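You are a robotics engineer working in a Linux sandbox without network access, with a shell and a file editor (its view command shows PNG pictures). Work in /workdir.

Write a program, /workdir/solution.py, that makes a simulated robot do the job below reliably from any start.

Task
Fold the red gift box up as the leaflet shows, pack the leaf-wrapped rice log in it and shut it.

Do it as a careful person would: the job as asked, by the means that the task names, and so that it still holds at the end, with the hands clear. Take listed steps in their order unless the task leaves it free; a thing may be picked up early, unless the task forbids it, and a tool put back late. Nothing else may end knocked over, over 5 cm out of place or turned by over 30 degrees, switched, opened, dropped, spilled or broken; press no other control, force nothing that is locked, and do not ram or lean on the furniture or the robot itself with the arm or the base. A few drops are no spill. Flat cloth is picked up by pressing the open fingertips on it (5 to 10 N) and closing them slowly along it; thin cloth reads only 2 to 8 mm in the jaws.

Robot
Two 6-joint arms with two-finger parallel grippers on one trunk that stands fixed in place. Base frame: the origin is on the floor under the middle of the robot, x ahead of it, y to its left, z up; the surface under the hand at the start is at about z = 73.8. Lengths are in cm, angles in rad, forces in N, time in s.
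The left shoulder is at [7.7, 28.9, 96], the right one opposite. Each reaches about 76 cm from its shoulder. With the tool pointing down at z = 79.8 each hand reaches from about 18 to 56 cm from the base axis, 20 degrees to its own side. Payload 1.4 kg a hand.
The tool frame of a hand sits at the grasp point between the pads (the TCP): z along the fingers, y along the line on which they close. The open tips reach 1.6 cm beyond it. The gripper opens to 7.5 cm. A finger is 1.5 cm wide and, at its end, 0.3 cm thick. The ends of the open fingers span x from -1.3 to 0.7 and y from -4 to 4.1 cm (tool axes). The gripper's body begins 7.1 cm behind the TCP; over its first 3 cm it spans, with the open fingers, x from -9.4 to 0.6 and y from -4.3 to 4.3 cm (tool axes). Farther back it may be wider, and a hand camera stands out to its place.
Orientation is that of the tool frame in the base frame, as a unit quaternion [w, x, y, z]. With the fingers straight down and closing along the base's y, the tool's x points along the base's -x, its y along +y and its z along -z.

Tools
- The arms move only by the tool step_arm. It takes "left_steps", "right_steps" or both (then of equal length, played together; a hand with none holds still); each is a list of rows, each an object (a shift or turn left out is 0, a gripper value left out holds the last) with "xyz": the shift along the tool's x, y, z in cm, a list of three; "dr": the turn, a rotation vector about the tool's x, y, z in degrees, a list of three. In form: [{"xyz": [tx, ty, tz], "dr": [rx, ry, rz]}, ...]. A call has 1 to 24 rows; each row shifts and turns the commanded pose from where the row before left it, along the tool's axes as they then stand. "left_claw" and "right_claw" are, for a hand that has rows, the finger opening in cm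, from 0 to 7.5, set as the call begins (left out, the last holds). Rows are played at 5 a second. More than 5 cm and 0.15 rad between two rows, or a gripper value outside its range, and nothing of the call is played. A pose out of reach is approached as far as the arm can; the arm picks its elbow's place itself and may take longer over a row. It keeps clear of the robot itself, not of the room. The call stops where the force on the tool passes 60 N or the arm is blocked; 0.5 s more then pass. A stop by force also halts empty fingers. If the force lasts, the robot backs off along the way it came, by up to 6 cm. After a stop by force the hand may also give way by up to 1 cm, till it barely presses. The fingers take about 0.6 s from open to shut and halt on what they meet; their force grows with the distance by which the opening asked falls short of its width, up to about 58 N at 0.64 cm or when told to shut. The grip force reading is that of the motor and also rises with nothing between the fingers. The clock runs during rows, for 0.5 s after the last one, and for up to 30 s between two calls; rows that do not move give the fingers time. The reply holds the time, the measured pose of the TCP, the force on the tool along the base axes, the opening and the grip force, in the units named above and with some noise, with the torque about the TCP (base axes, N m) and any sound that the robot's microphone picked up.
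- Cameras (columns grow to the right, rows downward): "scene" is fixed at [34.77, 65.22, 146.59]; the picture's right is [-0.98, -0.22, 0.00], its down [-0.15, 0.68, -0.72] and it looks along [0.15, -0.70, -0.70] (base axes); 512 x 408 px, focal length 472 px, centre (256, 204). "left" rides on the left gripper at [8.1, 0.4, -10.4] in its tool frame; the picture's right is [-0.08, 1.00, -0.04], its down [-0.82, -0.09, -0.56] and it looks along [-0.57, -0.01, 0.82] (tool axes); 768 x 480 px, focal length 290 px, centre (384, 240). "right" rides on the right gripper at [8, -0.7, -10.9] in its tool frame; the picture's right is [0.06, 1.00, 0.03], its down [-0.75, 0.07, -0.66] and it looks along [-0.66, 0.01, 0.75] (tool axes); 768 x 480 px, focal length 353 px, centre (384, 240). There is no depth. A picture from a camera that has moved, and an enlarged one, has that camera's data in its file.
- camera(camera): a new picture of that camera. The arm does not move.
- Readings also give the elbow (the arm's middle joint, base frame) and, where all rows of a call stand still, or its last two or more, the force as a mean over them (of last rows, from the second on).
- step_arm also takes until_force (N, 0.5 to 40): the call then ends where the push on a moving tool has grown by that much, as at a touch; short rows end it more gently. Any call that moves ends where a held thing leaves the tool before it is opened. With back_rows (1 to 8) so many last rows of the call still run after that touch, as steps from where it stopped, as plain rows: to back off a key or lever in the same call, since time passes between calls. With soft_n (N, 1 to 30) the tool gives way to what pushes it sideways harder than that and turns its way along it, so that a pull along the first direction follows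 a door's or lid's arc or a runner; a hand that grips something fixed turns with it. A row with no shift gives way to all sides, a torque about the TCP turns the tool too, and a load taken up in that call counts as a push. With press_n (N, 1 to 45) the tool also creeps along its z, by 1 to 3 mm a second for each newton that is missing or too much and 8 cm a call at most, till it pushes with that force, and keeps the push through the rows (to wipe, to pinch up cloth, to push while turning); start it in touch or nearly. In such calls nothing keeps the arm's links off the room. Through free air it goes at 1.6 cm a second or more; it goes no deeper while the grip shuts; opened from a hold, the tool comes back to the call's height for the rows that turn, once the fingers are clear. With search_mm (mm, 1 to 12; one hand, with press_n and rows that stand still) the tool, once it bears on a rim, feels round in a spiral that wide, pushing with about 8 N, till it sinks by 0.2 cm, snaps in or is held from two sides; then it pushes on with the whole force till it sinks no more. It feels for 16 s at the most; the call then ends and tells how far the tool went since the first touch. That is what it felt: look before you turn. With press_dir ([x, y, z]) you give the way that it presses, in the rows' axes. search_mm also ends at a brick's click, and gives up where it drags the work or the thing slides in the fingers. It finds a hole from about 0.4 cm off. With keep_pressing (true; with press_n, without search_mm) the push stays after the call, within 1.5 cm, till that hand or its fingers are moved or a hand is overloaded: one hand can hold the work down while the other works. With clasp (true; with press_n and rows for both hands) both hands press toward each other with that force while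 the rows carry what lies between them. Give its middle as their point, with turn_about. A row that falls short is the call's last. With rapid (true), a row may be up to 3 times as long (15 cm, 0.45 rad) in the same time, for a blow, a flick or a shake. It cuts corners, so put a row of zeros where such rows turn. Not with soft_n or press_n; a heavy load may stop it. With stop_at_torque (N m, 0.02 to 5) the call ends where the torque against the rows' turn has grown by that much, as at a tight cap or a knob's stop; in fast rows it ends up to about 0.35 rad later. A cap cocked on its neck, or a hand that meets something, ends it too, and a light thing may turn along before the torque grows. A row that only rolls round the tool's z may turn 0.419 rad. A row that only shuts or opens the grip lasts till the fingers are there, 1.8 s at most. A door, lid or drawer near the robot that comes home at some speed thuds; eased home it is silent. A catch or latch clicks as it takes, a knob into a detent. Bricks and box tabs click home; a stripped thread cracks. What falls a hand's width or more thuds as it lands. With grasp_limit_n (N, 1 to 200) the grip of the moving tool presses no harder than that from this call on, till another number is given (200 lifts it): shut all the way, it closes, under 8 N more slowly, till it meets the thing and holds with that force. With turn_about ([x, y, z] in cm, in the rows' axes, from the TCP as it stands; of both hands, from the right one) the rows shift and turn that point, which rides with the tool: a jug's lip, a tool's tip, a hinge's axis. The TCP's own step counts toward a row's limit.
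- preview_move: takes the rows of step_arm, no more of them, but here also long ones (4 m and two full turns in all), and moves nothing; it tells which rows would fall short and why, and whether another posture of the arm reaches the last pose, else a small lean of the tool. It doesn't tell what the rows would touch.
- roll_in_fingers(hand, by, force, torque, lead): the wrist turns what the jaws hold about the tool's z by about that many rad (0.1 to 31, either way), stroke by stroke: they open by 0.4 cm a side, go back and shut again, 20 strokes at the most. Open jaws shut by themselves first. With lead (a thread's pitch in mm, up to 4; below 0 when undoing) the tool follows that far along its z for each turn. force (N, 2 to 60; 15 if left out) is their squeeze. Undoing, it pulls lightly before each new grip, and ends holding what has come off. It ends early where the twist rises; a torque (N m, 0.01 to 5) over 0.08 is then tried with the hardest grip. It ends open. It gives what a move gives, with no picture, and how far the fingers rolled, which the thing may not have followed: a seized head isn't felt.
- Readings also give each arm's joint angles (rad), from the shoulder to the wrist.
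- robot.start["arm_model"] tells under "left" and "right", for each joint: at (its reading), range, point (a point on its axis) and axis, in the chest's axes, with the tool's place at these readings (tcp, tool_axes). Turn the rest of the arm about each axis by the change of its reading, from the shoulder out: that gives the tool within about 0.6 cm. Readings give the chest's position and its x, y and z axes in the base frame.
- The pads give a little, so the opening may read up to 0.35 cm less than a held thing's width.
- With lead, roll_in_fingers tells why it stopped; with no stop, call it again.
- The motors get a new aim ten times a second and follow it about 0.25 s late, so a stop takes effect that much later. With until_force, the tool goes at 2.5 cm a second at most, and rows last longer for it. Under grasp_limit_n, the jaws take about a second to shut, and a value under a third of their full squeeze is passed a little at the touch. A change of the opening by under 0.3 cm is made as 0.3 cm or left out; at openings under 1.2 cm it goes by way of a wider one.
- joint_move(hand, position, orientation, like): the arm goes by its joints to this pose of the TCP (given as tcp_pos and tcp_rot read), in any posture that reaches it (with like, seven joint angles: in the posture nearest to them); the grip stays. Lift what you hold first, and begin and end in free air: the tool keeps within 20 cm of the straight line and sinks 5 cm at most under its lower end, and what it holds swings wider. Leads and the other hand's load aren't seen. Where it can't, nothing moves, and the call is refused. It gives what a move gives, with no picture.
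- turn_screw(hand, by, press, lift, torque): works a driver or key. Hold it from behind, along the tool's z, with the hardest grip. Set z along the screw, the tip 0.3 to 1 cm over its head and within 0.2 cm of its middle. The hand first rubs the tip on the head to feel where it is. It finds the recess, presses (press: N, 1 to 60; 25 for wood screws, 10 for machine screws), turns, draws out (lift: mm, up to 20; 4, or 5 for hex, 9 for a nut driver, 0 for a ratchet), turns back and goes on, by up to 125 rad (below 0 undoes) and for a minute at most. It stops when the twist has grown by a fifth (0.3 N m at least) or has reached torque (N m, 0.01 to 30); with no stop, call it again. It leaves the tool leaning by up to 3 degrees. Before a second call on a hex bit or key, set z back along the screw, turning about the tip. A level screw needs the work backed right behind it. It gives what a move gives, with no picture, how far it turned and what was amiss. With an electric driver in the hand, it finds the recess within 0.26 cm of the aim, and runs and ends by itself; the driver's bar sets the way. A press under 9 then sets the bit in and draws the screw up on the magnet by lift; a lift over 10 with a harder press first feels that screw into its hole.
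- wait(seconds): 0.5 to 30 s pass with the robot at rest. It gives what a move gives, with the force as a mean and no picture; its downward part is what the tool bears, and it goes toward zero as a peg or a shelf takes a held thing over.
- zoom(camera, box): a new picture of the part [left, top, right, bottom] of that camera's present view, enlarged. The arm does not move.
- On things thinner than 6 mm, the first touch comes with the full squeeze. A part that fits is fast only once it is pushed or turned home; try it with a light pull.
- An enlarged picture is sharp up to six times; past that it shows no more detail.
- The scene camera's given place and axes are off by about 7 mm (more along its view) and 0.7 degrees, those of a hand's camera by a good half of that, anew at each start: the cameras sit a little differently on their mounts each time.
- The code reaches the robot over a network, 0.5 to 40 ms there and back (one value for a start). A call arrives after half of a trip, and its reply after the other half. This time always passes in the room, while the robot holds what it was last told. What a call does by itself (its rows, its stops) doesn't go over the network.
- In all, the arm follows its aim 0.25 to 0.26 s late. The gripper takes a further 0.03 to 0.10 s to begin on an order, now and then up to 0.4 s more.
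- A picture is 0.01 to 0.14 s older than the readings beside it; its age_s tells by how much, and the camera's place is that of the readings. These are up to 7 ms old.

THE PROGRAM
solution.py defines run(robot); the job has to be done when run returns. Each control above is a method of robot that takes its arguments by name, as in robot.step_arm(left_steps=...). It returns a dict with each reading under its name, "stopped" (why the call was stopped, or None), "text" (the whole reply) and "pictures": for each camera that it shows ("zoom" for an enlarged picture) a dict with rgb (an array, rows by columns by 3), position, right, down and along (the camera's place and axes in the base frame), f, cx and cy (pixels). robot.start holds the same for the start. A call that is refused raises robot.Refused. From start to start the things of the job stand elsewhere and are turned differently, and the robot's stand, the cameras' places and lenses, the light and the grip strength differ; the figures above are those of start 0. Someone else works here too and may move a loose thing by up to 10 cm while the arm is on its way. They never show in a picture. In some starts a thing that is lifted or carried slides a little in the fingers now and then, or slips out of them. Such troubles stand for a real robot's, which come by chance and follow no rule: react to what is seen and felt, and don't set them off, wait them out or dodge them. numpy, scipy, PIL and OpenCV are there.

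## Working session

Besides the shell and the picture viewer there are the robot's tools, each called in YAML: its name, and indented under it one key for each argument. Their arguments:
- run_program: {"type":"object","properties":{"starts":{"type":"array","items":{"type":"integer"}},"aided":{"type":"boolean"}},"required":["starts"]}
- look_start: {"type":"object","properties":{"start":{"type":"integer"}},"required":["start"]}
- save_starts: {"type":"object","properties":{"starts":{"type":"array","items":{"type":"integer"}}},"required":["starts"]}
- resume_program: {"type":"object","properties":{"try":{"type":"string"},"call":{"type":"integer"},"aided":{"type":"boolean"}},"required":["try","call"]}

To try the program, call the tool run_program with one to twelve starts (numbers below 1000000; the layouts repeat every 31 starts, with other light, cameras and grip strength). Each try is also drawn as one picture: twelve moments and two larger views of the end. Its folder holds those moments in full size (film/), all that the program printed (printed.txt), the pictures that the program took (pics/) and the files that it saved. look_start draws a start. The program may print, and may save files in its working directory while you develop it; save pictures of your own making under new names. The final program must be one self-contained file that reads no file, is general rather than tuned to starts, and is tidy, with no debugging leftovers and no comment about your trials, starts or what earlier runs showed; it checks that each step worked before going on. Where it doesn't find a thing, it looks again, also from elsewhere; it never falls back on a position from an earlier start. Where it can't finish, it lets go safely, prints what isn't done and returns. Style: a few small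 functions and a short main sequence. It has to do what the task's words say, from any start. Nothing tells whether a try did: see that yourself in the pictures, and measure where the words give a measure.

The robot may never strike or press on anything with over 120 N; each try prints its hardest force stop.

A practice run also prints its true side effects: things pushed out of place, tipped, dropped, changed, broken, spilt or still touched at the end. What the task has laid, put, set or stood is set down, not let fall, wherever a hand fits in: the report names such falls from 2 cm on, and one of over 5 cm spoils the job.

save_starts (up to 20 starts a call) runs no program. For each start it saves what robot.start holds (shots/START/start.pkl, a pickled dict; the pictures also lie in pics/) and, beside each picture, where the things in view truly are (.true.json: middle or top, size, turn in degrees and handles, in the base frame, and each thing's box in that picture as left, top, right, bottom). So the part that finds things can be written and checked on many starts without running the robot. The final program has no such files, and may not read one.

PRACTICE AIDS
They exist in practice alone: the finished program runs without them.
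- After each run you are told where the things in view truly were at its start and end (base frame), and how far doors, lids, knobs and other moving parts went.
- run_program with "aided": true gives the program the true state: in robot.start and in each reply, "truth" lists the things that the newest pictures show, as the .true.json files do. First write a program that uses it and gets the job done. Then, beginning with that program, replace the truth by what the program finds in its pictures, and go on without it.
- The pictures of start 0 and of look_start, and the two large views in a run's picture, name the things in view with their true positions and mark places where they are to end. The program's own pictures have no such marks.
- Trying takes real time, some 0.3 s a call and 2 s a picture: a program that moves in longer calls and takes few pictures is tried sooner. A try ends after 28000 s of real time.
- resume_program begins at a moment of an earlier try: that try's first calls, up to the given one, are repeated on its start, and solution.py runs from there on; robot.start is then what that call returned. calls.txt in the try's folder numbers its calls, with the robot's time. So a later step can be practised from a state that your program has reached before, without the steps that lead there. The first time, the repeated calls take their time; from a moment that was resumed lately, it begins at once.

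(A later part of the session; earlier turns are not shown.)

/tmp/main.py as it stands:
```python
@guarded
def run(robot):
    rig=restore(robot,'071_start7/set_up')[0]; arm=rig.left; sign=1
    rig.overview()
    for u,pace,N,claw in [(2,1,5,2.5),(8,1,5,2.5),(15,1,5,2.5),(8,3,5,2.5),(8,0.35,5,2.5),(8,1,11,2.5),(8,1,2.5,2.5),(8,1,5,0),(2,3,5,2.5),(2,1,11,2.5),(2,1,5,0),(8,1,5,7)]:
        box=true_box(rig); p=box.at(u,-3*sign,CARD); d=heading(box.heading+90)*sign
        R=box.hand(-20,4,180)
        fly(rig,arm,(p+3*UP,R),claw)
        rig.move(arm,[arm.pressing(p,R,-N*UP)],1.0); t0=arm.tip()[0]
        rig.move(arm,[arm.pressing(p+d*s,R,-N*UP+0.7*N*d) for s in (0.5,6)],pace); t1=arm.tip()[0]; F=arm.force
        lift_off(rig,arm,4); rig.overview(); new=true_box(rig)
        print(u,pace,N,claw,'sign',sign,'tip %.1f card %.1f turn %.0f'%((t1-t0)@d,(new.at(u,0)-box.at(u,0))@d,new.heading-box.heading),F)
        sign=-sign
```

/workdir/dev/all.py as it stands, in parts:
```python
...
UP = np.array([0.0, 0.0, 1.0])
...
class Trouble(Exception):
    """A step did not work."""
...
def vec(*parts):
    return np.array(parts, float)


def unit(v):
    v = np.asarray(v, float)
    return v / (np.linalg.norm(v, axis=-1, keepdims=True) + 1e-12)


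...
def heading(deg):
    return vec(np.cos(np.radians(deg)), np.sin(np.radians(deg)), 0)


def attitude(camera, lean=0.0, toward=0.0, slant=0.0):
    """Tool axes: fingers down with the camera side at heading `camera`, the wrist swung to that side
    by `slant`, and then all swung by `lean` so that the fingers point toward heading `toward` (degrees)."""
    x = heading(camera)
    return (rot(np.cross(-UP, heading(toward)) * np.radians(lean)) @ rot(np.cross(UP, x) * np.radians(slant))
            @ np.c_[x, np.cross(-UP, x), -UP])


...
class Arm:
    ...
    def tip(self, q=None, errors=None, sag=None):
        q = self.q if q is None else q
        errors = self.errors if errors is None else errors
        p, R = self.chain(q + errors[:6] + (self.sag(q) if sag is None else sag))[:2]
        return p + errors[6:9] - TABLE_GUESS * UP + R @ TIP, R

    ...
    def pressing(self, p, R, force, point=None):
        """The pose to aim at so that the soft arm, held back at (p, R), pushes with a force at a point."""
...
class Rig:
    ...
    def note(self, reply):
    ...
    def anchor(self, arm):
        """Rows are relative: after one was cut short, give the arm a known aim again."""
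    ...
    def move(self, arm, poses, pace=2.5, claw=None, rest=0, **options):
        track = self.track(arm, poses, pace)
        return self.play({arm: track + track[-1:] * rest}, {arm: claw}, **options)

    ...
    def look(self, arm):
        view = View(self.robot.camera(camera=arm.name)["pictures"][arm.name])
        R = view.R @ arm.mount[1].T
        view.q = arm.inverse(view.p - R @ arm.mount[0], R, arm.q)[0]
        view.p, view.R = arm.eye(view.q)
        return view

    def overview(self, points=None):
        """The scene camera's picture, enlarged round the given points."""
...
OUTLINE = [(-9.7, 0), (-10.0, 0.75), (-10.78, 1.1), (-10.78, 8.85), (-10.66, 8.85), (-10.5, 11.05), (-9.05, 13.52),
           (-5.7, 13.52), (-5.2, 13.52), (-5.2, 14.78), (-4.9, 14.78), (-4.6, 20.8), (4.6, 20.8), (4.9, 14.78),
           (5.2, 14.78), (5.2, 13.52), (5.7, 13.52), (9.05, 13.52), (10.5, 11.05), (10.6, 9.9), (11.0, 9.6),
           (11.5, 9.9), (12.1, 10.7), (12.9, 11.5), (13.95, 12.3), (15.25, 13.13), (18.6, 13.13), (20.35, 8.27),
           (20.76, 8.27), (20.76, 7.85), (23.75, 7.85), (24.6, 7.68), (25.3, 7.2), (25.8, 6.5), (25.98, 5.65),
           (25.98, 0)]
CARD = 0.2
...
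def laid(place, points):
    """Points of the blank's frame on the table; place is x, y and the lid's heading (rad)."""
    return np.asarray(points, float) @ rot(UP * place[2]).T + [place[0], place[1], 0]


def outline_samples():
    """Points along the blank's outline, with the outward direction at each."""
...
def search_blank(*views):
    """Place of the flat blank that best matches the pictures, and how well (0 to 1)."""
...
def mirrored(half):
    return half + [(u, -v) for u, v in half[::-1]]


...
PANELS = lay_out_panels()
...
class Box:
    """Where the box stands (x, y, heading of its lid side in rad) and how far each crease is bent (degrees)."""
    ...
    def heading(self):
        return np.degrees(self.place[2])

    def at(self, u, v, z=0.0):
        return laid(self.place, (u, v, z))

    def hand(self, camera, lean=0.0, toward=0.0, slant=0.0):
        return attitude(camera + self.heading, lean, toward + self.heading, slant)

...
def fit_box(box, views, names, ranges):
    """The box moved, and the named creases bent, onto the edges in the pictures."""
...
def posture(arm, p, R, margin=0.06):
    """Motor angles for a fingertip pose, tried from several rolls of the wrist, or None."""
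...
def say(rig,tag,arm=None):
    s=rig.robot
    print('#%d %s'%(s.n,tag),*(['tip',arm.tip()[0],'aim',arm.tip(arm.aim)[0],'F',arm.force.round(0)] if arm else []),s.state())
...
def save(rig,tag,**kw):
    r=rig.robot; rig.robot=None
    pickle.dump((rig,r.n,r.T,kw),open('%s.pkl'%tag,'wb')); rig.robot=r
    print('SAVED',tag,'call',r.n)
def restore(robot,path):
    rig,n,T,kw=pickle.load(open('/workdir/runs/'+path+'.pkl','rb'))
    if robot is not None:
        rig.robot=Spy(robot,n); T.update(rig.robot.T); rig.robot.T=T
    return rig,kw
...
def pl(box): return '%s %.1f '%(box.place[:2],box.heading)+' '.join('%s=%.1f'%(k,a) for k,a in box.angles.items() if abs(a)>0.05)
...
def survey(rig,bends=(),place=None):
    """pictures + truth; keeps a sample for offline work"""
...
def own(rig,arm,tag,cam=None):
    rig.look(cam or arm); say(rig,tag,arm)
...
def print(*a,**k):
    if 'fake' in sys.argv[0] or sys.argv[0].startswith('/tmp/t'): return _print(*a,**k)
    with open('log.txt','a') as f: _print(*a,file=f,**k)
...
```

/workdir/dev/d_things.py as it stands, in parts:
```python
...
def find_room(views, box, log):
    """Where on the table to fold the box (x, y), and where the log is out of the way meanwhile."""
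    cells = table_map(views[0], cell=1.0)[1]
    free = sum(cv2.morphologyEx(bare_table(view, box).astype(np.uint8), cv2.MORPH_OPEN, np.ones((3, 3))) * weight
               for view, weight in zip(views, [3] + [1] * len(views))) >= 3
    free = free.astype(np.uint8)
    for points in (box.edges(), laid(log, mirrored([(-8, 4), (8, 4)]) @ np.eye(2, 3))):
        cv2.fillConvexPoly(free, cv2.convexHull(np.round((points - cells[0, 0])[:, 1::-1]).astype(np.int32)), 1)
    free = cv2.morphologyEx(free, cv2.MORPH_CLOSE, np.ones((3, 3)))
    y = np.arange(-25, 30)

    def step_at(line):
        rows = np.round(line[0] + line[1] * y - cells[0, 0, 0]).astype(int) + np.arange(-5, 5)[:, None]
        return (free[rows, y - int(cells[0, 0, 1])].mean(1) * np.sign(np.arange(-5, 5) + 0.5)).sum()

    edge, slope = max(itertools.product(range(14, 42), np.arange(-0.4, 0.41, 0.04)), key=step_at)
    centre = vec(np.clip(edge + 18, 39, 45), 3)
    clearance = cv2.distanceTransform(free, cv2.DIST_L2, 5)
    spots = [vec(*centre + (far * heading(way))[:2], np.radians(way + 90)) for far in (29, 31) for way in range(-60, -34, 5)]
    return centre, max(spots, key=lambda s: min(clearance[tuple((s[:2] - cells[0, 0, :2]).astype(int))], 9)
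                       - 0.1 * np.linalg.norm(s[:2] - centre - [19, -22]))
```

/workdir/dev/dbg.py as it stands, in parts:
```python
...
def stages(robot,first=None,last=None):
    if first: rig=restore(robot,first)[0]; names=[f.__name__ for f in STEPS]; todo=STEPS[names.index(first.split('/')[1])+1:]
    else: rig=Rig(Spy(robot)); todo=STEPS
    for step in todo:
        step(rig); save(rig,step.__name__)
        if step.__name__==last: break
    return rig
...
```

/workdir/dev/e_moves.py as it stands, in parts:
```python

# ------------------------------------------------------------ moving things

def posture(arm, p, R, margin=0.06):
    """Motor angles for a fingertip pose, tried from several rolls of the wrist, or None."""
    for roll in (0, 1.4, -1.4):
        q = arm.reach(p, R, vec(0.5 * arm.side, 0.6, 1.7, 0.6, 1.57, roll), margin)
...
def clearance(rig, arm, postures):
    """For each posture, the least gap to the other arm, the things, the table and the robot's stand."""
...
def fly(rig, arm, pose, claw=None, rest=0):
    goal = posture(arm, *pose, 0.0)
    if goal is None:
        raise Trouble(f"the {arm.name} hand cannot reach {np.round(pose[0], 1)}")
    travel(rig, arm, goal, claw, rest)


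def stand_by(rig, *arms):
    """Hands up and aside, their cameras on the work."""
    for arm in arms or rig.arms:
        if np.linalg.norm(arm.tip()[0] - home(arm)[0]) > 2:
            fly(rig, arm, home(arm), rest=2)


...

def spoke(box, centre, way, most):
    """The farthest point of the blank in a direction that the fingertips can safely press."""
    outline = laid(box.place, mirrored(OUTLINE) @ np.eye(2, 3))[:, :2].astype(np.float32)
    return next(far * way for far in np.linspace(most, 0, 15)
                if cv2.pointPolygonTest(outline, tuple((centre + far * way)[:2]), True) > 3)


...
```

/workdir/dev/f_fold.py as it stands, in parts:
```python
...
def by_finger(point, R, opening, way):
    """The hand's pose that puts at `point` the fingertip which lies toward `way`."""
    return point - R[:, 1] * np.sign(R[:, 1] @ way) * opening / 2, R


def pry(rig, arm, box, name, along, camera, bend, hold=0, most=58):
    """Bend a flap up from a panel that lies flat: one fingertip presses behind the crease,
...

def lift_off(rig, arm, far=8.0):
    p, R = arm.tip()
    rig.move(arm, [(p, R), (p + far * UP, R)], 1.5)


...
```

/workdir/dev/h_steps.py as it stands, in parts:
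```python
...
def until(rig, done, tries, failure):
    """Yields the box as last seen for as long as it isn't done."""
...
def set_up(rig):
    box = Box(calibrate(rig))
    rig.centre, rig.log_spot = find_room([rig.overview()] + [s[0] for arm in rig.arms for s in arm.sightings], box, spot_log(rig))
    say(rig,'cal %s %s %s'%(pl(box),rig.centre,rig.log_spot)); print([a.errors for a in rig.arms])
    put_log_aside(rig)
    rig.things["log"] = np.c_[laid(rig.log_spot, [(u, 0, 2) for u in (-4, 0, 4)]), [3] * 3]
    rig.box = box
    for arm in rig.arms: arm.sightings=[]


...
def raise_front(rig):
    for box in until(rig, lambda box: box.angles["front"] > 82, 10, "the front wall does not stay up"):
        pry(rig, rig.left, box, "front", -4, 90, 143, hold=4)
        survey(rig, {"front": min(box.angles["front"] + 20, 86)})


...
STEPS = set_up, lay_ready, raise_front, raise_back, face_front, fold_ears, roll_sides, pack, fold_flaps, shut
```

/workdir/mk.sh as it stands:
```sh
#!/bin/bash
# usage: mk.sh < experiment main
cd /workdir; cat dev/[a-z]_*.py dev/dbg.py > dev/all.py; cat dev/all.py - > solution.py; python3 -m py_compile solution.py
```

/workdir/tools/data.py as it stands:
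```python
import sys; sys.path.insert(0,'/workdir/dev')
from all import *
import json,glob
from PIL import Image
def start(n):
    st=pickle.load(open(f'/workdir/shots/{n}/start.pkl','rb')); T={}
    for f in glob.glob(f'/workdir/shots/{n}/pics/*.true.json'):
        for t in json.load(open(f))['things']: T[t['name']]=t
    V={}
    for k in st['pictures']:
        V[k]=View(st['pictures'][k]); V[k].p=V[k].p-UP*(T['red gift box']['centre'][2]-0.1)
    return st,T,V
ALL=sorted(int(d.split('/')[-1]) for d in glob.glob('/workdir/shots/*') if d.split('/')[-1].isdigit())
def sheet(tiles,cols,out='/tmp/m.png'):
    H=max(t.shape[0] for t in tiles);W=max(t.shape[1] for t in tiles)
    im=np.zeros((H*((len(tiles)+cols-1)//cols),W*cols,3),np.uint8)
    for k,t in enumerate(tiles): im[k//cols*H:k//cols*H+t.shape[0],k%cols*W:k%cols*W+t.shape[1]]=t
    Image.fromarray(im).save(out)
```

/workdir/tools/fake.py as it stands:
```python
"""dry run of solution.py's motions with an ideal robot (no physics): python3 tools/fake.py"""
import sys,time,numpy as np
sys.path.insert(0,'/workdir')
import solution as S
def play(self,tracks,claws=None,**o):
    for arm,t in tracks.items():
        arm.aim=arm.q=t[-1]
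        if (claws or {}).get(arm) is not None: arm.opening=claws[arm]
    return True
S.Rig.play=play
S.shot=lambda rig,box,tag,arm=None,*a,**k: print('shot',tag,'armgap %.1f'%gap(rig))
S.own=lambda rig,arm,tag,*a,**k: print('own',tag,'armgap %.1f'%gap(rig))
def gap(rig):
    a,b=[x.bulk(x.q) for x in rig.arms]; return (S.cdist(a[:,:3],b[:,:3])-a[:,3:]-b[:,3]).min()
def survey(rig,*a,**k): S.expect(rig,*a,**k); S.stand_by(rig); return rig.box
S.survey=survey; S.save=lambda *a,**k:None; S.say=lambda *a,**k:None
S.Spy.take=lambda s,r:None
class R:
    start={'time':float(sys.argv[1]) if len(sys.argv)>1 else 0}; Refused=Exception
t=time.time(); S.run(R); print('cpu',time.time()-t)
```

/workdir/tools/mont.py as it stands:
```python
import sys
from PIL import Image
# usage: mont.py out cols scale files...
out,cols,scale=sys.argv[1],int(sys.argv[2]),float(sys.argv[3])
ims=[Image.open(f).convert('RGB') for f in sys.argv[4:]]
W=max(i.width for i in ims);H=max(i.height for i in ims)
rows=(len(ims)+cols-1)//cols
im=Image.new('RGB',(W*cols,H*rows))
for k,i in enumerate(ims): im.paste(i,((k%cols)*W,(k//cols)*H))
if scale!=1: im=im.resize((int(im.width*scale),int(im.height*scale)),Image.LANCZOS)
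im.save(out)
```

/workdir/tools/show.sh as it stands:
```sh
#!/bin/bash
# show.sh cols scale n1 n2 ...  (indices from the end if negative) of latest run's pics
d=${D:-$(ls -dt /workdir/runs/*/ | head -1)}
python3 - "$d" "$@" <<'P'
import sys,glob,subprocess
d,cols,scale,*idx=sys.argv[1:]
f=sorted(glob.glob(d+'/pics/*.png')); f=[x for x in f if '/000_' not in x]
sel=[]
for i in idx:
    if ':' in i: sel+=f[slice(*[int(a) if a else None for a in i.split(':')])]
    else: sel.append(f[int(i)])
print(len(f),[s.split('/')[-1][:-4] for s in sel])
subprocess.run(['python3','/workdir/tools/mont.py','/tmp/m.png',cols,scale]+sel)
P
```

```bash
cd /workdir
mkdir -p bak/074 && cp dev/*.py bak/074/
python3 - <<'E'
s=open('dev/e_moves.py').read()
a=s.index('def spoke(')
s=s[:a]+'''def shove_points():
    """Points on straight and open stretches of the blank's edge, and the way in at each (complex, from its balance)."""
    polygon = np.float32(mirrored(OUTLINE))

    def depth(z):
        return cv2.pointPolygonTest(polygon, (z.real, z.imag), True)

    points, outward = (samples[::3] @ [1, 1j, 0] for samples in outline_samples())
    good = [depth(p + 1.6 * n) < -1.5 and min(depth(p + 1.1j * n), depth(p - 1.1j * n)) > -0.1 for p, n in zip(points, outward)]
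    return points[good, None] - BALANCE, -outward[good, None]


def plan_shove(rig, place, goal):
    """The arm and its fingertips' way for the push that, with one more to follow, brings the blank nearest to a goal."""
    contact, inward = shove_points()
    spin = (contact.conj() * inward).imag / DRAG_RADIUS ** 2 + 1e-9
    turns = np.exp(1j * spin * np.r_[0:4:0.5, 4:20] / (1 + (spin * DRAG_RADIUS) ** 2))
    shifts = inward * (turns - 1) / (1j * spin)
    shoulders, log = np.array([complex(*arm.points[0, :2]) for arm in rig.arms]), rig.things["log"] @ [1, 1j, 0, 0]
    (middle, facing), (aim, aim_facing) = ((complex(*laid(p, (BALANCE, 0, 0))[:2]), np.exp(1j * p[2])) for p in (place, goal))

    def pushes(middle, facing):
        middle, facing = middle + facing * shifts, facing * turns
        finger = middle + facing * contact
        nearer = abs(finger[..., :1] - shoulders).argmin(-1)[..., None]
        safe = (abs(finger - shoulders[nearer]) < 57) & (finger.real > np.maximum(np.polyval(rig.edge, finger.imag) + 3.5, 28))
        miss = np.hypot(abs(middle - aim), 16 * np.angle(facing / aim_facing))
        return middle, facing, finger, nearer, np.where(np.logical_and.accumulate(safe & (abs(finger - log[1]) > 12), -1), miss, np.inf)

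    middles, facings, fingers, nearer, miss = pushes(middle, facing)
    rim = middles[..., None] + facings[..., None] * contact.ravel()
    room = np.min([abs(rim[..., None] - log).min(-1) - 4, rim.imag + 26, rig.centre[0] + 24 - rim.real], 0).min(-1)
    cramped = np.maximum.accumulate(np.maximum(min(room[0, 0], 0) - room, 0), -1)
    then = pushes(middles[..., None, None], facings[..., None, None])[-1].min((-2, -1))
    i, j = np.unravel_index((then + 0.3 * miss + 5 * cramped).argmin(), miss.shape)
    rig.pred=middles[i,j]-BALANCE*facings[i,j],np.degrees(np.angle(facings[i,j])),contact[i,0]+BALANCE,inward[i,0]
    way = np.r_[fingers[i, 0] - 1.3 * facing * inward[i], fingers[i, :j + 1]] - 0.35 * inward[i] * np.r_[facing, facings[i, :j + 1]]
    return rig.arms[nearer[i, 0]], np.c_[way.real, way.imag, np.zeros(len(way))]


def shove(rig, arm, way):
    """Draw the shut fingertips over the table along a way."""
    out, along = (way - arm.points[0]) * [1, 1, 0], unit(np.gradient(way, axis=0))
    bearing = np.degrees(np.arctan2(out[:, 1], out[:, 0]))
    turned = 100 * np.sign(np.cross(out[0], along[0])[2])
    axes = [attitude(b + turned, np.clip(3 * (far - 48), 0, 30), b) for b, far in zip(bearing, np.linalg.norm(out, axis=1))]
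    stand_by(rig, rig.arms[arm is rig.left])
    fly(rig, arm, (way[0] + 4 * UP, axes[0]), claw=0)
    rig.move(arm, [(way[0], axes[0])] + [arm.pressing(p, R, 2 * d - 5 * UP) for p, R, d in zip(way, axes, along * (way != way[0]))], 1.2)
    print('   lag',way[-1]-arm.tip()[0],(way[-1]-arm.tip()[0])@along[-1],arm.force)
    rig.move(arm, [(arm.tip()[0] - 0.5 * along[-1] + lift * UP, None) for lift in (0, 4)], 1.5)


def bring_blank(rig, box, goal):
    for _ in range(20):
        if np.linalg.norm(box.place[:2] - goal[:2]) < 1.8 and np.cos(box.place[2] - goal[2]) > np.cos(0.07):
            return box
        shove(rig, *plan_shove(rig, box.place, goal))
        stand_by(rig)
        views = [rig.look(rig.left), rig.look(rig.right), rig.overview()]
        box = fit_box(Box(search_blank(*views)[0]), views, [], (12, 6, 3)); say(rig,'shoved '+pl(box)+str(np.round(rig.pred,1)))
    raise Trouble("the flat box could not be slid into reach")
'''
s=s.replace('''# ------------------------------------------------------------ moving things
''','''# ------------------------------------------------------------ moving things

BALANCE, DRAG_RADIUS = 5.4, 13.5

''')
open('dev/e_moves.py','w').write(s)
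s=open('dev/d_things.py').read()
s=s.replace('"""Where on the table to fold the box (x, y), and where the log is out of the way meanwhile."""','"""The table\'s near edge (x as a polynomial of y), where to fold the box (x, y), and where the log can wait meanwhile."""')
s=s.replace('''    return centre, max(spots, key=lambda s: min(clearance[tuple((s[:2] - cells[0, 0, :2]).astype(int))], 9)
                       - 0.1 * np.linalg.norm(s[:2] - centre - [19, -22]))''','''    return (slope, edge), centre, max(spots, key=lambda s: min(clearance[tuple((s[:2] - cells[0, 0, :2]).astype(int))], 9)
                                      - 0.1 * np.linalg.norm(s[:2] - centre - [19, -22]))''')
open('dev/d_things.py','w').write(s)
s=open('dev/h_steps.py').read()
s=s.replace("rig.centre, rig.log_spot = find_room","rig.edge, rig.centre, rig.log_spot = find_room")
open('dev/h_steps.py','w').write(s)
E
./mk.sh < /tmp/main.py
cat > /tmp/t1.py <<'E'
import sys; sys.path.insert(0,'/workdir/tools')
from data import *
A=0;M=0
pts=[]
for n,(p,_,_,c) in PANELS.items():
    m=cv2.moments(np.float32(c[:,:2])); A+=m['m00']; M+=m['m10']; 
    lo,hi=c.min(0),c.max(0); pts+=[(x,y,m['m00']/4) for x in(lo[0],hi[0]) for y in(lo[1],hi[1])]
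pts=np.array(pts); print(M/A,np.hypot(pts[:,0]-M/A,pts[:,1])@pts[:,2]/A,len(shove_points()[0]))
rig=restore(None,'071_start7/set_up')[0]; rng=np.random.default_rng(0)
for n in range(31):
    st,T,V=start(n); b=T['red gift box']; l=T['leaf-wrapped rice log']
    place=vec(*b['centre'][:2],np.radians(b['yaw']+90))
    rig.edge,rig.centre,rig.log_spot=find_room([V['scene'],V['left'],V['right']],Box(place),vec(*l['centre'][:2],np.radians(l['yaw']+90)))
    rig.things["log"] = np.c_[laid(rig.log_spot, [(u, 0, 2) for u in (-4, 0, 4)]), [3] * 3]
    goal=vec(rig.centre[0],6,np.radians(100)); p0=place.copy(); t=time.time(); L=[]
    for k in range(20):
        if np.linalg.norm(place[:2]-goal[:2])<1.8 and np.cos(place[2]-goal[2])>np.cos(.07): break
        arm,way=plan_shove(rig,place,goal); L.append(arm.name[0]+str(len(way)-2))
        rho=12; bal=6.0; z=complex(*laid(place,(bal,0,0))[:2]); th=place[2]; c=rig.pred[2]-bal+0.4j*rig.pred[3]*rng.normal()
        w=way[1:]@[1,1j,0]; w=np.r_[w,w[-1]+0.35*complex(*rng.normal(size=2))]
        for d in np.repeat(np.diff(w)/5,5):
            r=c*np.exp(1j*th); om=(r.conjugate()*d).imag/(rho**2+abs(r)**2); z+=d-1j*om*r; th+=om
        z-=bal*np.exp(1j*th); place=vec(z.real,z.imag,th)
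    print(n,(p0*[1,1,57.3]).round(),np.round(rig.edge,2),k,' '.join(L),((place-goal)*[1,1,57.3]).round(1),'%.1fs'%(time.time()-t))
E
python3 /tmp/t1.py
```

```text
5.443140461028436 14.428106310127708 42
0 [42.  6.  4.] [-0. 27.] 4 l21 r18 r12 l12 [ 0.6 -0.1 -0.7] 0.3s
1 [48. 18. 19.] [-0. 31.] 3 l21 l21 r17 [-0.   0.3  2.6] 0.2s
2 [48. 12.  7.] [-0.04 38.  ] 4 l22 r23 l21 r12 [-0.1 -0.4  0.3] 0.2s
3 [ 43.  20. 115.] [-0.08 25.  ] 2 l17 l8 [-0.3 -0.1  1.8] 0.1s
4 [ 43.  16. -57.] [ 0.04 24.  ] 5 l23 r23 r23 l14 l9 [ 0.7 -1.3  0.8] 0.3s
5 [44.  6. -5.] [-0. 29.] 3 l22 l18 r23 [-1.4 -1.   2. ] 0.2s
6 [ 40.   6. -25.] [-0. 23.] 4 l23 r23 l18 l5 [ 0.3  0.6 -2.2] 0.2s
7 [ 57.  23. 169.] [-0.2 36. ] 3 l23 r13 l20 [ 0.8  1.2 -1.7] 0.2s
8 [34.  9.  5.] [-0.08 21.  ] 5 l20 r23 r12 l10 r8 [-0.3  0.2  1.2] 0.3s
9 [ 34.  16. -59.] [-0.04 19.  ] 5 l23 l23 l23 l23 l3 [-0.5 -0.9 -3.6] 0.2s
10 [43. 14. 33.] [-0. 29.] 3 l23 r12 l9 [0.3 0.1 0.6] 0.1s
11 [40. 16. -2.] [-0.04 25.  ] 4 l23 r20 l12 l10 [ 1.1 -0.  -1.3] 0.2s
12 [45. 14. 73.] [-0.04 27.  ] 4 l13 l14 l10 r4 [ 0.2 -0.7 -2.1] 0.2s
13 [49. 12. 84.] [-0.04 28.  ] 3 l12 l14 l6 [ 0.2 -0.3  2.2] 0.2s
14 [ 49.   2. 118.] [-0. 27.] 2 r11 l5 [ 0.2 -1.3  1.2] 0.1s
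15 [ 54.  20. 134.] [ 0.08 30.  ] 3 l16 r10 l18 [-0.1  0.7 -1.2] 0.2s
16 [38. 12. 97.] [ 0.2 16. ] 1 l10 [ 0.8  0.3 -0.5] 0.1s
17 [36.  6. -5.] [-0. 22.] 5 l19 r23 l14 l9 r7 [ 0.   0.7 -0.3] 0.3s
18 [ 51.  -1. 120.] [ 0.12 30.  ] 2 r16 l5 [-0.3  0.1 -1.2] 0.1s
19 [47.  2. 46.] [-0.04 30.  ] 6 l13 r9 l11 r18 l8 l4 [ 0.3 -0.2 -1.9] 0.3s
20 [ 42.  16. -29.] [ 0.12 27.  ] 4 l23 r23 l17 l12 [ 0.1 -1.7  1.6] 0.2s
21 [48.  7.  1.] [-0. 38.] 5 l18 l8 r23 l19 r16 [-0.7 -1.3  1. ] 0.3s
22 [ 51.   6. 217.] [ 0.04 27.  ] 3 r23 l23 r17 [1.3 1.3 2.1] 0.2s
23 [ 54.   9. 109.] [-0. 29.] 3 l14 r15 l8 [ 0.6  0.4 -0.7] 0.2s
24 [47. 22. 42.] [ 0.04 30.  ] 4 l23 l16 r17 l4 [-0.5 -0.6 -0. ] 0.2s
25 [ 41.   5. -13.] [ 0.04 30.  ] 5 l19 r23 l14 r21 l6 [ 0.4 -1.   1.2] 0.3s
26 [ 44.   4. 131.] [-0.12 24.  ] 2 l12 r12 [-1.  -0.3 -2.9] 0.1s
27 [ 55.   8. 211.] [-0.28 33.  ] 4 r18 r19 l20 r8 [-0.6 -0.5  3.9] 0.2s
28 [48. 23. 72.] [-0. 26.] 3 l22 l4 l10 [-0.5 -0.2  3.6] 0.1s
29 [42. -1. 94.] [-0. 24.] 1 r11 [-0.3  0.2 -0.8] 0.0s
30 [42. 17. 86.] [ 0.08 21.  ] 2 l15 l9 [ 1.6 -0.   3.7] 0.1s
```

```bash
cd /workdir && sed -i "s/    if first: rig=restore(robot,first)\[0\]; names/    if first: rig=restore(robot,first)[0]; rig.__dict__.setdefault('edge',(-0.2,36)); names/" dev/dbg.py
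cat > /tmp/main.py <<'E'
@guarded
def run(robot): stages(robot,'071_start7/set_up','face_front')
E
./mk.sh < /tmp/main.py
```

```text
(no output)
```

resume_program:
  try: "071_start7"
  call: 53
  aided: true

```text
start 7: the program ran to its end; ended at 487 s after 194 calls; force stops 0; side effects: none; picture: runs/075_start7/film.png
truly, at the start (base frame, cm): red gift box middle [57.2, 23.4, 75.1], turned 79.0 degrees; leaf-wrapped rice log middle [67.1, -1.6, 77.2], turned 101.0 degrees; red gift box inside top [56.8, 23.4, 75.2], turned 79.0 degrees; glass with sweet milk middle [45.4, -50.0, 79.2], turned -34.0 degrees; red gift box tuck flap middle [34.3, 27.9, 75.1], turned to 0.0 degrees (shut 90.0, open 0.0); red gift box left lid wing middle [39.5, 16.3, 75.1], turned to -0.0 degrees (shut 90.0, open 0.0); red gift box lid middle [41.7, 26.5, 75.1], turned to -0.0 degrees (shut 90.0, open 0.0); red gift box back wall middle [49.4, 24.9, 75.1], turned to -0.0 degrees (shut 90.0, open 0.0); filter chamber middle [53.3, -37.3, 77.7], turned -35.0 degrees; red gift box left back ear middle [47.4, 14.0, 75.1], turned to -0.0 degrees (shut 90.0, open 0.0); red gift box right lid wing middle [43.6, 36.6, 75.1], turned to -0.0 degrees (shut 90.0, open 0.0); red gift box right back ear middle [51.7, 35.7, 75.1], turned to -0.0 degrees (shut 90.0, open 0.0); red gift box left outer wall middle [54.8, 11.6, 75.1], turned to 0.0 degrees (shut 90.0, open 0.0); red gift box left wall top middle [54.2, 8.6, 75.1], turned to -0.0 degrees (shut 90.0, open 0.0); red gift box left inner wall middle [53.6, 5.7, 75.1], turned to -0.0 degrees (shut 90.0, open 0.0); red gift box right outer wall middle [59.5, 35.1, 75.1], turned to -0.0 degrees (shut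 90.0, open 0.0)
truly, at the end (base frame, cm): red gift box middle [47.4, 8.5, 75.5], turned 11.0 degrees; leaf-wrapped rice log middle [64.9, -17.7, 77.2], turned 131.0 degrees; red gift box inside top [47.3, 8.9, 75.6], turned 11.0 degrees; red gift box left lid wing middle [34.2, 22.1, 75.1], turned to 0.8 degrees (shut 90.0, open 0.0); red gift box left back ear middle [35.1, 14.0, 75.1], turned to 1.3 degrees (shut 90.0, open 0.0); red gift box tuck flap middle [42.9, 31.3, 75.1], turned to 0.1 degrees (shut 90.0, open 0.0); red gift box lid middle [44.4, 24.0, 75.1], turned to -0.2 degrees (shut 90.0, open 0.0); red gift box left inner wall middle [29.7, 5.0, 75.6], turned to -0.0 degrees (shut 90.0, open 0.0); red gift box left wall top middle [32.7, 5.6, 75.6], turned to -0.0 degrees (shut 90.0, open 0.0); red gift box back wall middle [45.9, 16.3, 75.1], turned to 5.2 degrees (shut 90.0, open 0.0); red gift box left outer wall middle [35.7, 6.2, 75.5], turned to 0.6 degrees (shut 90.0, open 0.0); red gift box left front ear middle [37.6, 1.2, 78.6], turned to -1.0 degrees (shut 90.0, open 0.0); filter chamber middle [53.3, -37.3, 77.7], turned -35.0 degrees; glass with sweet milk middle [45.4, -50.0, 79.2], turned -34.0 degrees; red gift box right lid wing middle [54.5, 26.1, 75.1], turned to 0.1 degrees (shut 90.0, open 0.0); red gift box front wall middle [48.4, 3.4, 78.8], turned to 81.9 degrees (shut 90.0, open 0.0)
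truly, parts that move: red gift box tuck flap turns from 90 (shut) to 0 (open) degrees: 0 at the start, 0 to 0.1 on the way, 0.1 at the end; red gift box left lid wing turns from 90 (shut) to 0 (open) degrees: -0 at the start, -0 to 0.8 on the way, 0.8 at the end; red gift box lid turns from 90 (shut) to 0 (open) degrees: -0 at the start, -0.7 to 0.3 on the way, -0.2 at the end; red gift box back wall turns from 90 (shut) to 0 (open) degrees: -0 at the start, -0.2 to 20.3 on the way, 5.2 at the end; red gift box left back ear turns from 90 (shut) to 0 (open) degrees: -0 at the start, -0 to 1.5 on the way, 1.3 at the end; red gift box right lid wing turns from 90 (shut) to 0 (open) degrees: -0 at the start, -0 to 0.1 on the way, 0.1 at the end; red gift box right back ear turns from 90 (shut) to 0 (open) degrees: -0 at the start, -0 to 0.3 on the way, 0.2 at the end; red gift box left outer wall turns from 90 (shut) to 0 (open) degrees: 0 at the start, 0 to 1.3 on the way, 0.6 at the end
```

```bash
cd /workdir; cat $(ls -dt runs/*/ | head -1)log.txt | cut -c1-240
```

```text
   lag [ 0.26 -1.05 -0.15] 0.9908049148551666 [-2.5  4.4  5.7]
#61 shoved [47.57  7.44] 137.3 [ 48.9 +6.j  142.9 +0.j    0.6-20.8j  -0.  +1.j ] box [48.0, 7.5, 75.1] 138 t0 
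   lag [-0.41  0.07  0.04] 0.24974966054909828 [ 0.4 -1.3  0.8]
#68 shoved [45.67 13.53] 131.5 [ 45.5+13.6j 131.9 +0.j  -10. +12.j    0.9 -0.5j] box [46.1, 13.5, 75.1] 132 t0 
   lag [ 0.46 -1.64 -0.13] 1.684386471846536 [-0.1  4.6 11.1]
#76 shoved [44.93  6.75] 96.1 [45.3 +6.j  98.  +0.j   4.9-15.7j -1.  +0.j ] box [45.3, 6.8, 75.1] 96 t0 
[array([ 0.02, -0.02, -0.  ,  0.  ,  0.06, -0.05, -0.14, -0.35, -1.33,  0.2 , -0.04, -0.29, -0.01, -0.01, -0.01]), array([-0.02, -0.03,  0.01, -0.06, -0.02,  0.09, -2.47,  0.15, -1.15, -0.12,  0.03,  0.2 ,  0.  ,  0.01,  0.  ])]
off [-0.45  0.08 -0.  ]
#118 survey [44.88  6.79] 96.0 box [45.3, 6.8, 75.1] 96 t0 
SAVED lay_ready call 118
   pry front 0 143 |6.54 -0.99 t-1.8 F21 g9 |0.00 -0.54 t52.5 F4 g0 |0.00 0.99 t31.5 F1 g0 
#131 survey [44.85  6.98] 95.9 box [45.3, 6.9, 75.1] 96 t0 
   pry front 0 143 |6.72 -1.11 t-1.7 F22 g7 |0.00 -0.58 t52.2 F4 g33 |0.00 0.95 t31.4 F4 g33 
#144 survey [44.82  7.23] 95.8 box [45.2, 7.1, 75.1] 96 t0 F=4?
   pry front 4 143 |6.36 -0.80 t-1.6 F21 g10 |5.22 -0.28 t56.7 F9 g5 |1.11 0.76 t31.3 F4 g0 
#157 survey [44.83  7.18] 95.8 box [45.2, 7.2, 75.1] 96 t0 F=27?
   pry front 27 143 |2.07 0.18 t-3.3 F6 g3 |0.30 -0.00 t54.4 F10 g7 |0.18 0.67 t32.5 F4 g6 
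#169 survey [44.86  7.24] 95.1 box [45.2, 7.1, 75.1] 95 t0 F=82
   pry front 82 143 |0.18 -0.43 t-2.1 F6 g6 |0.21 -0.23 t53.9 F9 g14 |0.18 0.04 t-4.3 F2 g11 
#182 survey [45.28  7.26] 96.1 box [45.6, 7.2, 75.1] 96 t0 
   pry front 82 143 |0.12 -0.40 t-2.0 F6 g33 |0.27 -0.14 t55.0 F12 g13 |0.15 0.09 t-4.3 F2 g16 
#195 survey [45.55  7.76] 97.2 box [46.0, 7.2, 75.2] 97 t2 B=2
   pry front 82 143 |0.12 -0.11 t-1.7 F5 g37 |0.30 -0.02 t53.8 F13 g16 |0.15 0.46 t-4.0 F3 g16 
#208 survey [45.92  7.97] 98.1 box [46.4, 7.3, 75.2] 98 t2 
   pry front 82 143 |0.12 -0.04 t-1.5 F7 g37 |0.36 0.02 t54.1 F14 g14 |0.18 0.30 t-4.8 F1 g12 
#221 survey [46.36  8.27] 99.1 box [46.8, 7.7, 75.2] 99 t2 
   pry front 82 143 |0.12 -0.03 t-1.6 F6 g30 |0.18 0.44 t55.7 F16 g33 |0.12 0.48 t-4.3 F4 g30 
#234 survey [46.42  9.  ] 100.2 box [47.1, 7.8, 75.5] 100 t5 B=5
   pry front 82 143 |0.15 0.20 t-1.0 F6 g26 |0.18 0.60 t54.8 F15 g29 |0.15 0.62 t-4.2 F2 g27 
#247 survey [46.69  9.63] 100.9 box [47.4, 8.5, 75.5] 101 t5 
TROUBLE the front wall does not stay up [('run', 1488), ('stages', 1478), ('raise_front', 1287), ('until', 1266)]
```

```bash
cd /workdir; ls runs/075_start7 | head -30; tools/show.sh 3 0.6 -3 -2 -1
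```

```text
calls.txt
film
film.png
lay_ready.pkl
log.txt
pics
printed.txt
solution.py
sv118.pkl
sv131.pkl
sv144.pkl
sv157.pkl
sv169.pkl
sv182.pkl
sv195.pkl
sv208.pkl
sv221.pkl
sv234.pkl
sv247.pkl
63 ['286_left', '287_right', '288_zoom']
```

View /tmp/m.png

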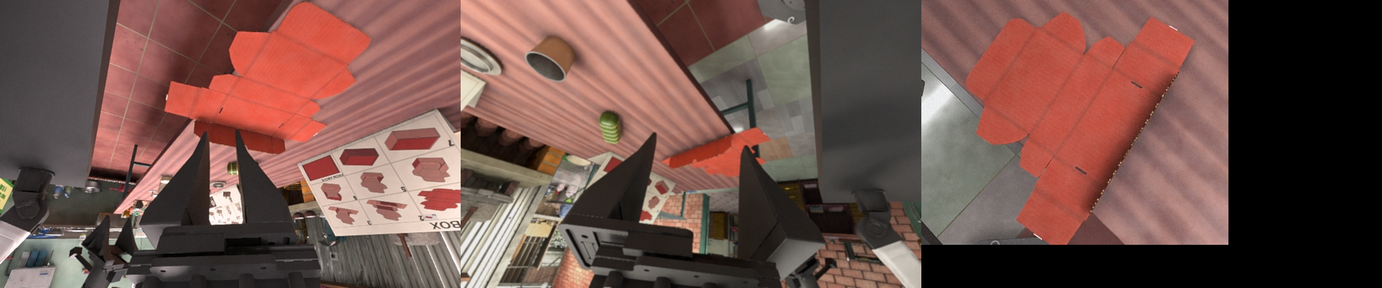

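```bash
cd /workdir && python3 - <<'E'
s=open('dev/f_fold.py').read()
s=s.replace('''def lift_off(rig''','''def lay_wall_over(rig, box, bend):
    """Straddle the front wall: one fingertip holds the base down while the other lays the wall over toward it."""
    arm, pivot = rig.left, box.at(1.2, -4, CARD)

    def pose(lean, opening, lift=0.0):
        return by_finger(pivot + lift * UP, box.hand(90, lean, 180, 6), opening, heading(box.heading))

    p, R = pose(-8, 7.5)
    fly(rig, arm, (p - 7.5 * pose(-18, 7.5)[1][:, 2], R), 7.5)
    rig.move(arm, [(p + 0.5 * UP, R)] + [arm.pressing(*pose(lean, 7.5), -5 * UP, pivot) for lean in range(-8, 33, 8)], 1.2)
    for angle in (120, 138, bend, 135, 112, 95):
        lean = min(1.2 * (180 - angle), 34)
        opening = min(6.3 * np.sin(np.radians(angle)) / np.sin(np.radians(angle - lean)), 7.5)
        rig.move(arm, [arm.pressing(*pose(lean, opening), -5 * UP, pivot)], claw=opening, rest=20 * (angle == bend))
        if angle in (120,bend,95): own(rig,arm,'over %d %.1f'%(angle,arm.opening))
    rig.move(arm, [pose(15, 7.5, 0.5), pose(15, 7.5, 7.5)], 1.5)


def lift_off(rig''',1)
open('dev/f_fold.py','w').write(s)
s=open('dev/h_steps.py').read()
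s=s.replace('''    for box in until(rig, lambda box: box.angles["front"] > 82, 10, "the front wall does not stay up"):
        pry(rig, rig.left, box, "front", -4, 90, 143, hold=4)
        survey(rig, {"front": min(box.angles["front"] + 20, 86)})
''','''    for box in until(rig, lambda box: box.angles["front"] > 68, 12, "the front wall does not stay up"):
        pry(rig, rig.left, box, "front", -4, 90, 143, hold=4)
        survey(rig, {"front": min(box.angles["front"] + 20, 86)})
    for bend in (153, 163, 173):
        if rig.box.angles["front"] < 87:
            lay_wall_over(rig, rig.box, bend)
            survey(rig, {"front": 90})
''')
open('dev/h_steps.py','w').write(s)
E
cat > /tmp/main.py <<'E'
@guarded
def run(robot):
    rig=restore(robot,'075_start7/lay_ready')[0]; rig.note(robot.start); rig.robot.n=169
    for arm in rig.arms: rig.anchor(arm)
    survey(rig,{'front':82})
    for step in STEPS[2:]: step(rig); save(rig,step.__name__)
E
./mk.sh < /tmp/main.py
```

```text
(no output)
```

resume_program:
  try: "075_start7"
  call: 169
  aided: true

```text
start 7: the program ran to its end; ended at 325 s after 5 calls; force stops 0; side effects: none; picture: runs/076_start7/film.png
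truly, at the start (base frame, cm): red gift box middle [57.2, 23.4, 75.1], turned 79.0 degrees; leaf-wrapped rice log middle [67.1, -1.6, 77.2], turned 101.0 degrees; red gift box inside top [56.8, 23.4, 75.2], turned 79.0 degrees; glass with sweet milk middle [45.4, -50.0, 79.2], turned -34.0 degrees; red gift box tuck flap middle [34.3, 27.9, 75.1], turned to 0.0 degrees (shut 90.0, open 0.0); red gift box left lid wing middle [39.5, 16.3, 75.1], turned to -0.0 degrees (shut 90.0, open 0.0); red gift box lid middle [41.7, 26.5, 75.1], turned to -0.0 degrees (shut 90.0, open 0.0); red gift box back wall middle [49.4, 24.9, 75.1], turned to -0.0 degrees (shut 90.0, open 0.0); filter chamber middle [53.3, -37.3, 77.7], turned -35.0 degrees; red gift box left back ear middle [47.4, 14.0, 75.1], turned to -0.0 degrees (shut 90.0, open 0.0); red gift box right lid wing middle [43.6, 36.6, 75.1], turned to -0.0 degrees (shut 90.0, open 0.0); red gift box right back ear middle [51.7, 35.7, 75.1], turned to -0.0 degrees (shut 90.0, open 0.0); red gift box left outer wall middle [54.8, 11.6, 75.1], turned to 0.0 degrees (shut 90.0, open 0.0); red gift box left wall top middle [54.2, 8.6, 75.1], turned to -0.0 degrees (shut 90.0, open 0.0); red gift box left inner wall middle [53.6, 5.7, 75.1], turned to -0.0 degrees (shut 90.0, open 0.0); red gift box right outer wall middle [59.5, 35.1, 75.1], turned to -0.0 degrees (shut 90.0, open 0.0)
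truly, at the end (base frame, cm): red gift box middle [45.2, 7.1, 75.1], turned 5.0 degrees; leaf-wrapped rice log middle [64.9, -17.7, 77.2], turned 131.0 degrees; red gift box inside top [45.2, 7.5, 75.2], turned 5.0 degrees; red gift box left lid wing middle [33.4, 22.0, 75.1], turned to 0.0 degrees (shut 90.0, open 0.0); red gift box left back ear middle [33.5, 13.8, 75.1], turned to 0.3 degrees (shut 90.0, open 0.0); red gift box tuck flap middle [43.0, 30.3, 75.1], turned to -0.0 degrees (shut 90.0, open 0.0); red gift box lid middle [43.7, 22.8, 75.1], turned to 0.3 degrees (shut 90.0, open 0.0); red gift box left inner wall middle [27.2, 5.4, 75.1], turned to -0.0 degrees (shut 90.0, open 0.0); red gift box back wall middle [44.4, 15.1, 75.1], turned to 0.0 degrees (shut 90.0, open 0.0); red gift box left wall top middle [30.2, 5.7, 75.1], turned to -0.1 degrees (shut 90.0, open 0.0); red gift box left outer wall middle [33.3, 6.0, 75.1], turned to 0.1 degrees (shut 90.0, open 0.0); red gift box left front ear middle [34.7, 0.6, 77.7], turned to -1.0 degrees (shut 90.0, open 0.0); filter chamber middle [53.3, -37.3, 77.7], turned -35.0 degrees; glass with sweet milk middle [45.4, -50.0, 79.2], turned -34.0 degrees; red gift box right lid wing middle [54.0, 23.9, 75.1], turned to 0.0 degrees (shut 90.0, open 0.0); red gift box front wall middle [45.7, 1.7, 77.8], turned to 81.9 degrees (shut 90.0, open 0.0)
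truly, parts that move: red gift box tuck flap turns from 90 (shut) to 0 (open) degrees: 0 at the start, 0 to 0 on the way, -0 at the end; red gift box left lid wing turns from 90 (shut) to 0 (open) degrees: -0 at the start, -0 to -0 on the way, 0 at the end; red gift box lid turns from 90 (shut) to 0 (open) degrees: -0 at the start, -0.1 to 0.3 on the way, 0.3 at the end; red gift box back wall turns from 90 (shut) to 0 (open) degrees: -0 at the start, -0.1 to -0 on the way, 0 at the end; red gift box left back ear turns from 90 (shut) to 0 (open) degrees: -0 at the start, -0 to 0.3 on the way, 0.3 at the end; red gift box right lid wing turns from 90 (shut) to 0 (open) degrees: -0 at the start, -0 to -0 on the way, 0 at the end; red gift box right back ear turns from 90 (shut) to 0 (open) degrees: -0 at the start, -0 to 0.1 on the way, 0.1 at the end; red gift box left outer wall turns from 90 (shut) to 0 (open) degrees: 0 at the start, 0 to 0.2 on the way, 0.1 at the end
```

```bash
cd /workdir; cat $(ls -dt runs/*/ | head -1)log.txt | cut -c1-240
```

```text
#174 survey [44.84  7.2 ] 95.0 box [45.2, 7.1, 75.1] 95 t0 F=82
TROUBLE the left hand cannot reach [48.5  2.7  6.8] [('run', 1514), ('raise_front', 1310), ('lay_wall_over', 1015), ('fly', 782)]
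```

```bash
cd /workdir && cat > /tmp/t2.py <<'E'
import sys; sys.path.insert(0,'/workdir/tools')
from data import *
for st in ('075_start7/lay_ready','062_start9/set_up','062_start0/set_up'):
  rig=restore(None,st)[0]; arm=rig.left
  for pl_ in ((46.5,4.5,96),(37.5,8,104)):
    box=Box(vec(*pl_[:2],np.radians(pl_[2])))
    for v in (-4,0,3):
        print(st[4:10],pl_,v,[ ''.join('X' if posture(arm,*by_finger(box.at(1.2-d,v,z),box.hand(90,lean,180,sl),7.5,heading(box.heading)),0.02) is not None else '.' for lean in (-12,-8,-4,0,4,34,58)) for sl in (6,12) for d,z in ((0,0),(2.3,7))])
E
python3 /tmp/t2.py
```

```text
start7 (46.5, 4.5, 96) -4 ['....XXX', '.....XX', '..XXXXX', '.....XX']
start7 (46.5, 4.5, 96) 0 ['.XXXXXX', '....XXX', 'XXXXXXX', '..XXXXX']
start7 (46.5, 4.5, 96) 3 ['XXXXXXX', '..XXXXX', 'XXXXXXX', 'XXXXXXX']
start7 (37.5, 8, 104) -4 ['XXXXXXX', 'XXXXXXX', 'XXXXXXX', 'XXXXXXX']
start7 (37.5, 8, 104) 0 ['XXXXXXX', 'XXXXXXX', 'XXXXXXX', 'XXXXXXX']
start7 (37.5, 8, 104) 3 ['XXXXXXX', 'XXXXXXX', 'XXXXXXX', 'XXXXXXX']
start9 (46.5, 4.5, 96) -4 ['.....XX', '.....XX', '...XXXX', '.....XX']
start9 (46.5, 4.5, 96) 0 ['..XXXXX', '.....XX', 'XXXXXXX', '...XXXX']
start9 (46.5, 4.5, 96) 3 ['XXXXXXX', '...XXXX', 'XXXXXXX', '.XXXXXX']
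start9 (37.5, 8, 104) -4 ['XXXXXXX', 'XXXXXXX', 'XXXXXXX', 'XXXXXXX']
start9 (37.5, 8, 104) 0 ['XXXXXXX', 'XXXXXXX', 'XXXXXXX', 'XXXXXXX']
start9 (37.5, 8, 104) 3 ['XXXXXXX', 'XXXXXXX', 'XXXXXXX', 'XXXXXXX']
start0 (46.5, 4.5, 96) -4 ['..XXXXX', '.....XX', 'XXXXXXX', '...XXXX']
start0 (46.5, 4.5, 96) 0 ['XXXXXXX', '..XXXXX', 'XXXXXXX', 'XXXXXXX']
start0 (46.5, 4.5, 96) 3 ['XXXXXXX', 'XXXXXXX', 'XXXXXXX', 'XXXXXXX']
start0 (37.5, 8, 104) -4 ['XXXXXXX', 'XXXXXXX', 'XXXXXXX', 'XXXXXXX']
start0 (37.5, 8, 104) 0 ['XXXXXXX', 'XXXXXXX', 'XXXXXXX', 'XXXXXXX']
start0 (37.5, 8, 104) 3 ['XXXXXXX', 'XXXXXXX', 'XXXXXXX', 'XXXXXXX']
```

```bash
cd /workdir && sed -i 's/box.at(1.2, -4, CARD)/box.at(1.2, 3.5, CARD)/; s/by_finger(pivot + lift \* UP, box.hand(90, lean, 180, 6)/by_finger(pivot + lift * UP, box.hand(90, lean, 180, 12)/' dev/f_fold.py
cat > /tmp/main2.py <<'E'
@guarded
def run(robot):
    rig=restore(robot,'075_start7/lay_ready')[0]
    survey(rig,{'front':82})
    S=sys.modules[__name__]; S.pack_log=lambda *a:None
    for step in STEPS[2:]: print('STEP',step.__name__); step(rig)
E
./mk.sh < /tmp/main2.py; python3 tools/fake.py 2>&1 | awk '/armgap/{if($NF<4.5)print; next}1' | cut -c1-150; ./mk.sh < /tmp/main.py
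```

```text
STEP raise_front
STEP raise_back
   pry tuck 0 60 |0.00 4.22 t4.2 F1 g0 |0.00 4.58 t-29.4 F1 g0 |0.00 4.20 t-4.4 F1 g0 
   pry tuck 12 60 |0.00 2.53 t-0.5 F1 g0 |0.00 2.90 t-29.4 F1 g0 |0.00 2.51 t-4.4 F1 g0 
TROUBLE the left hand cannot reach [43.3  7.4 12.4] [('run', 1514), ('raise_back', 1326), ('bend_back_wall', 1059), ('move', 258), ('track', 252)]
cpu 0.3776419162750244
```

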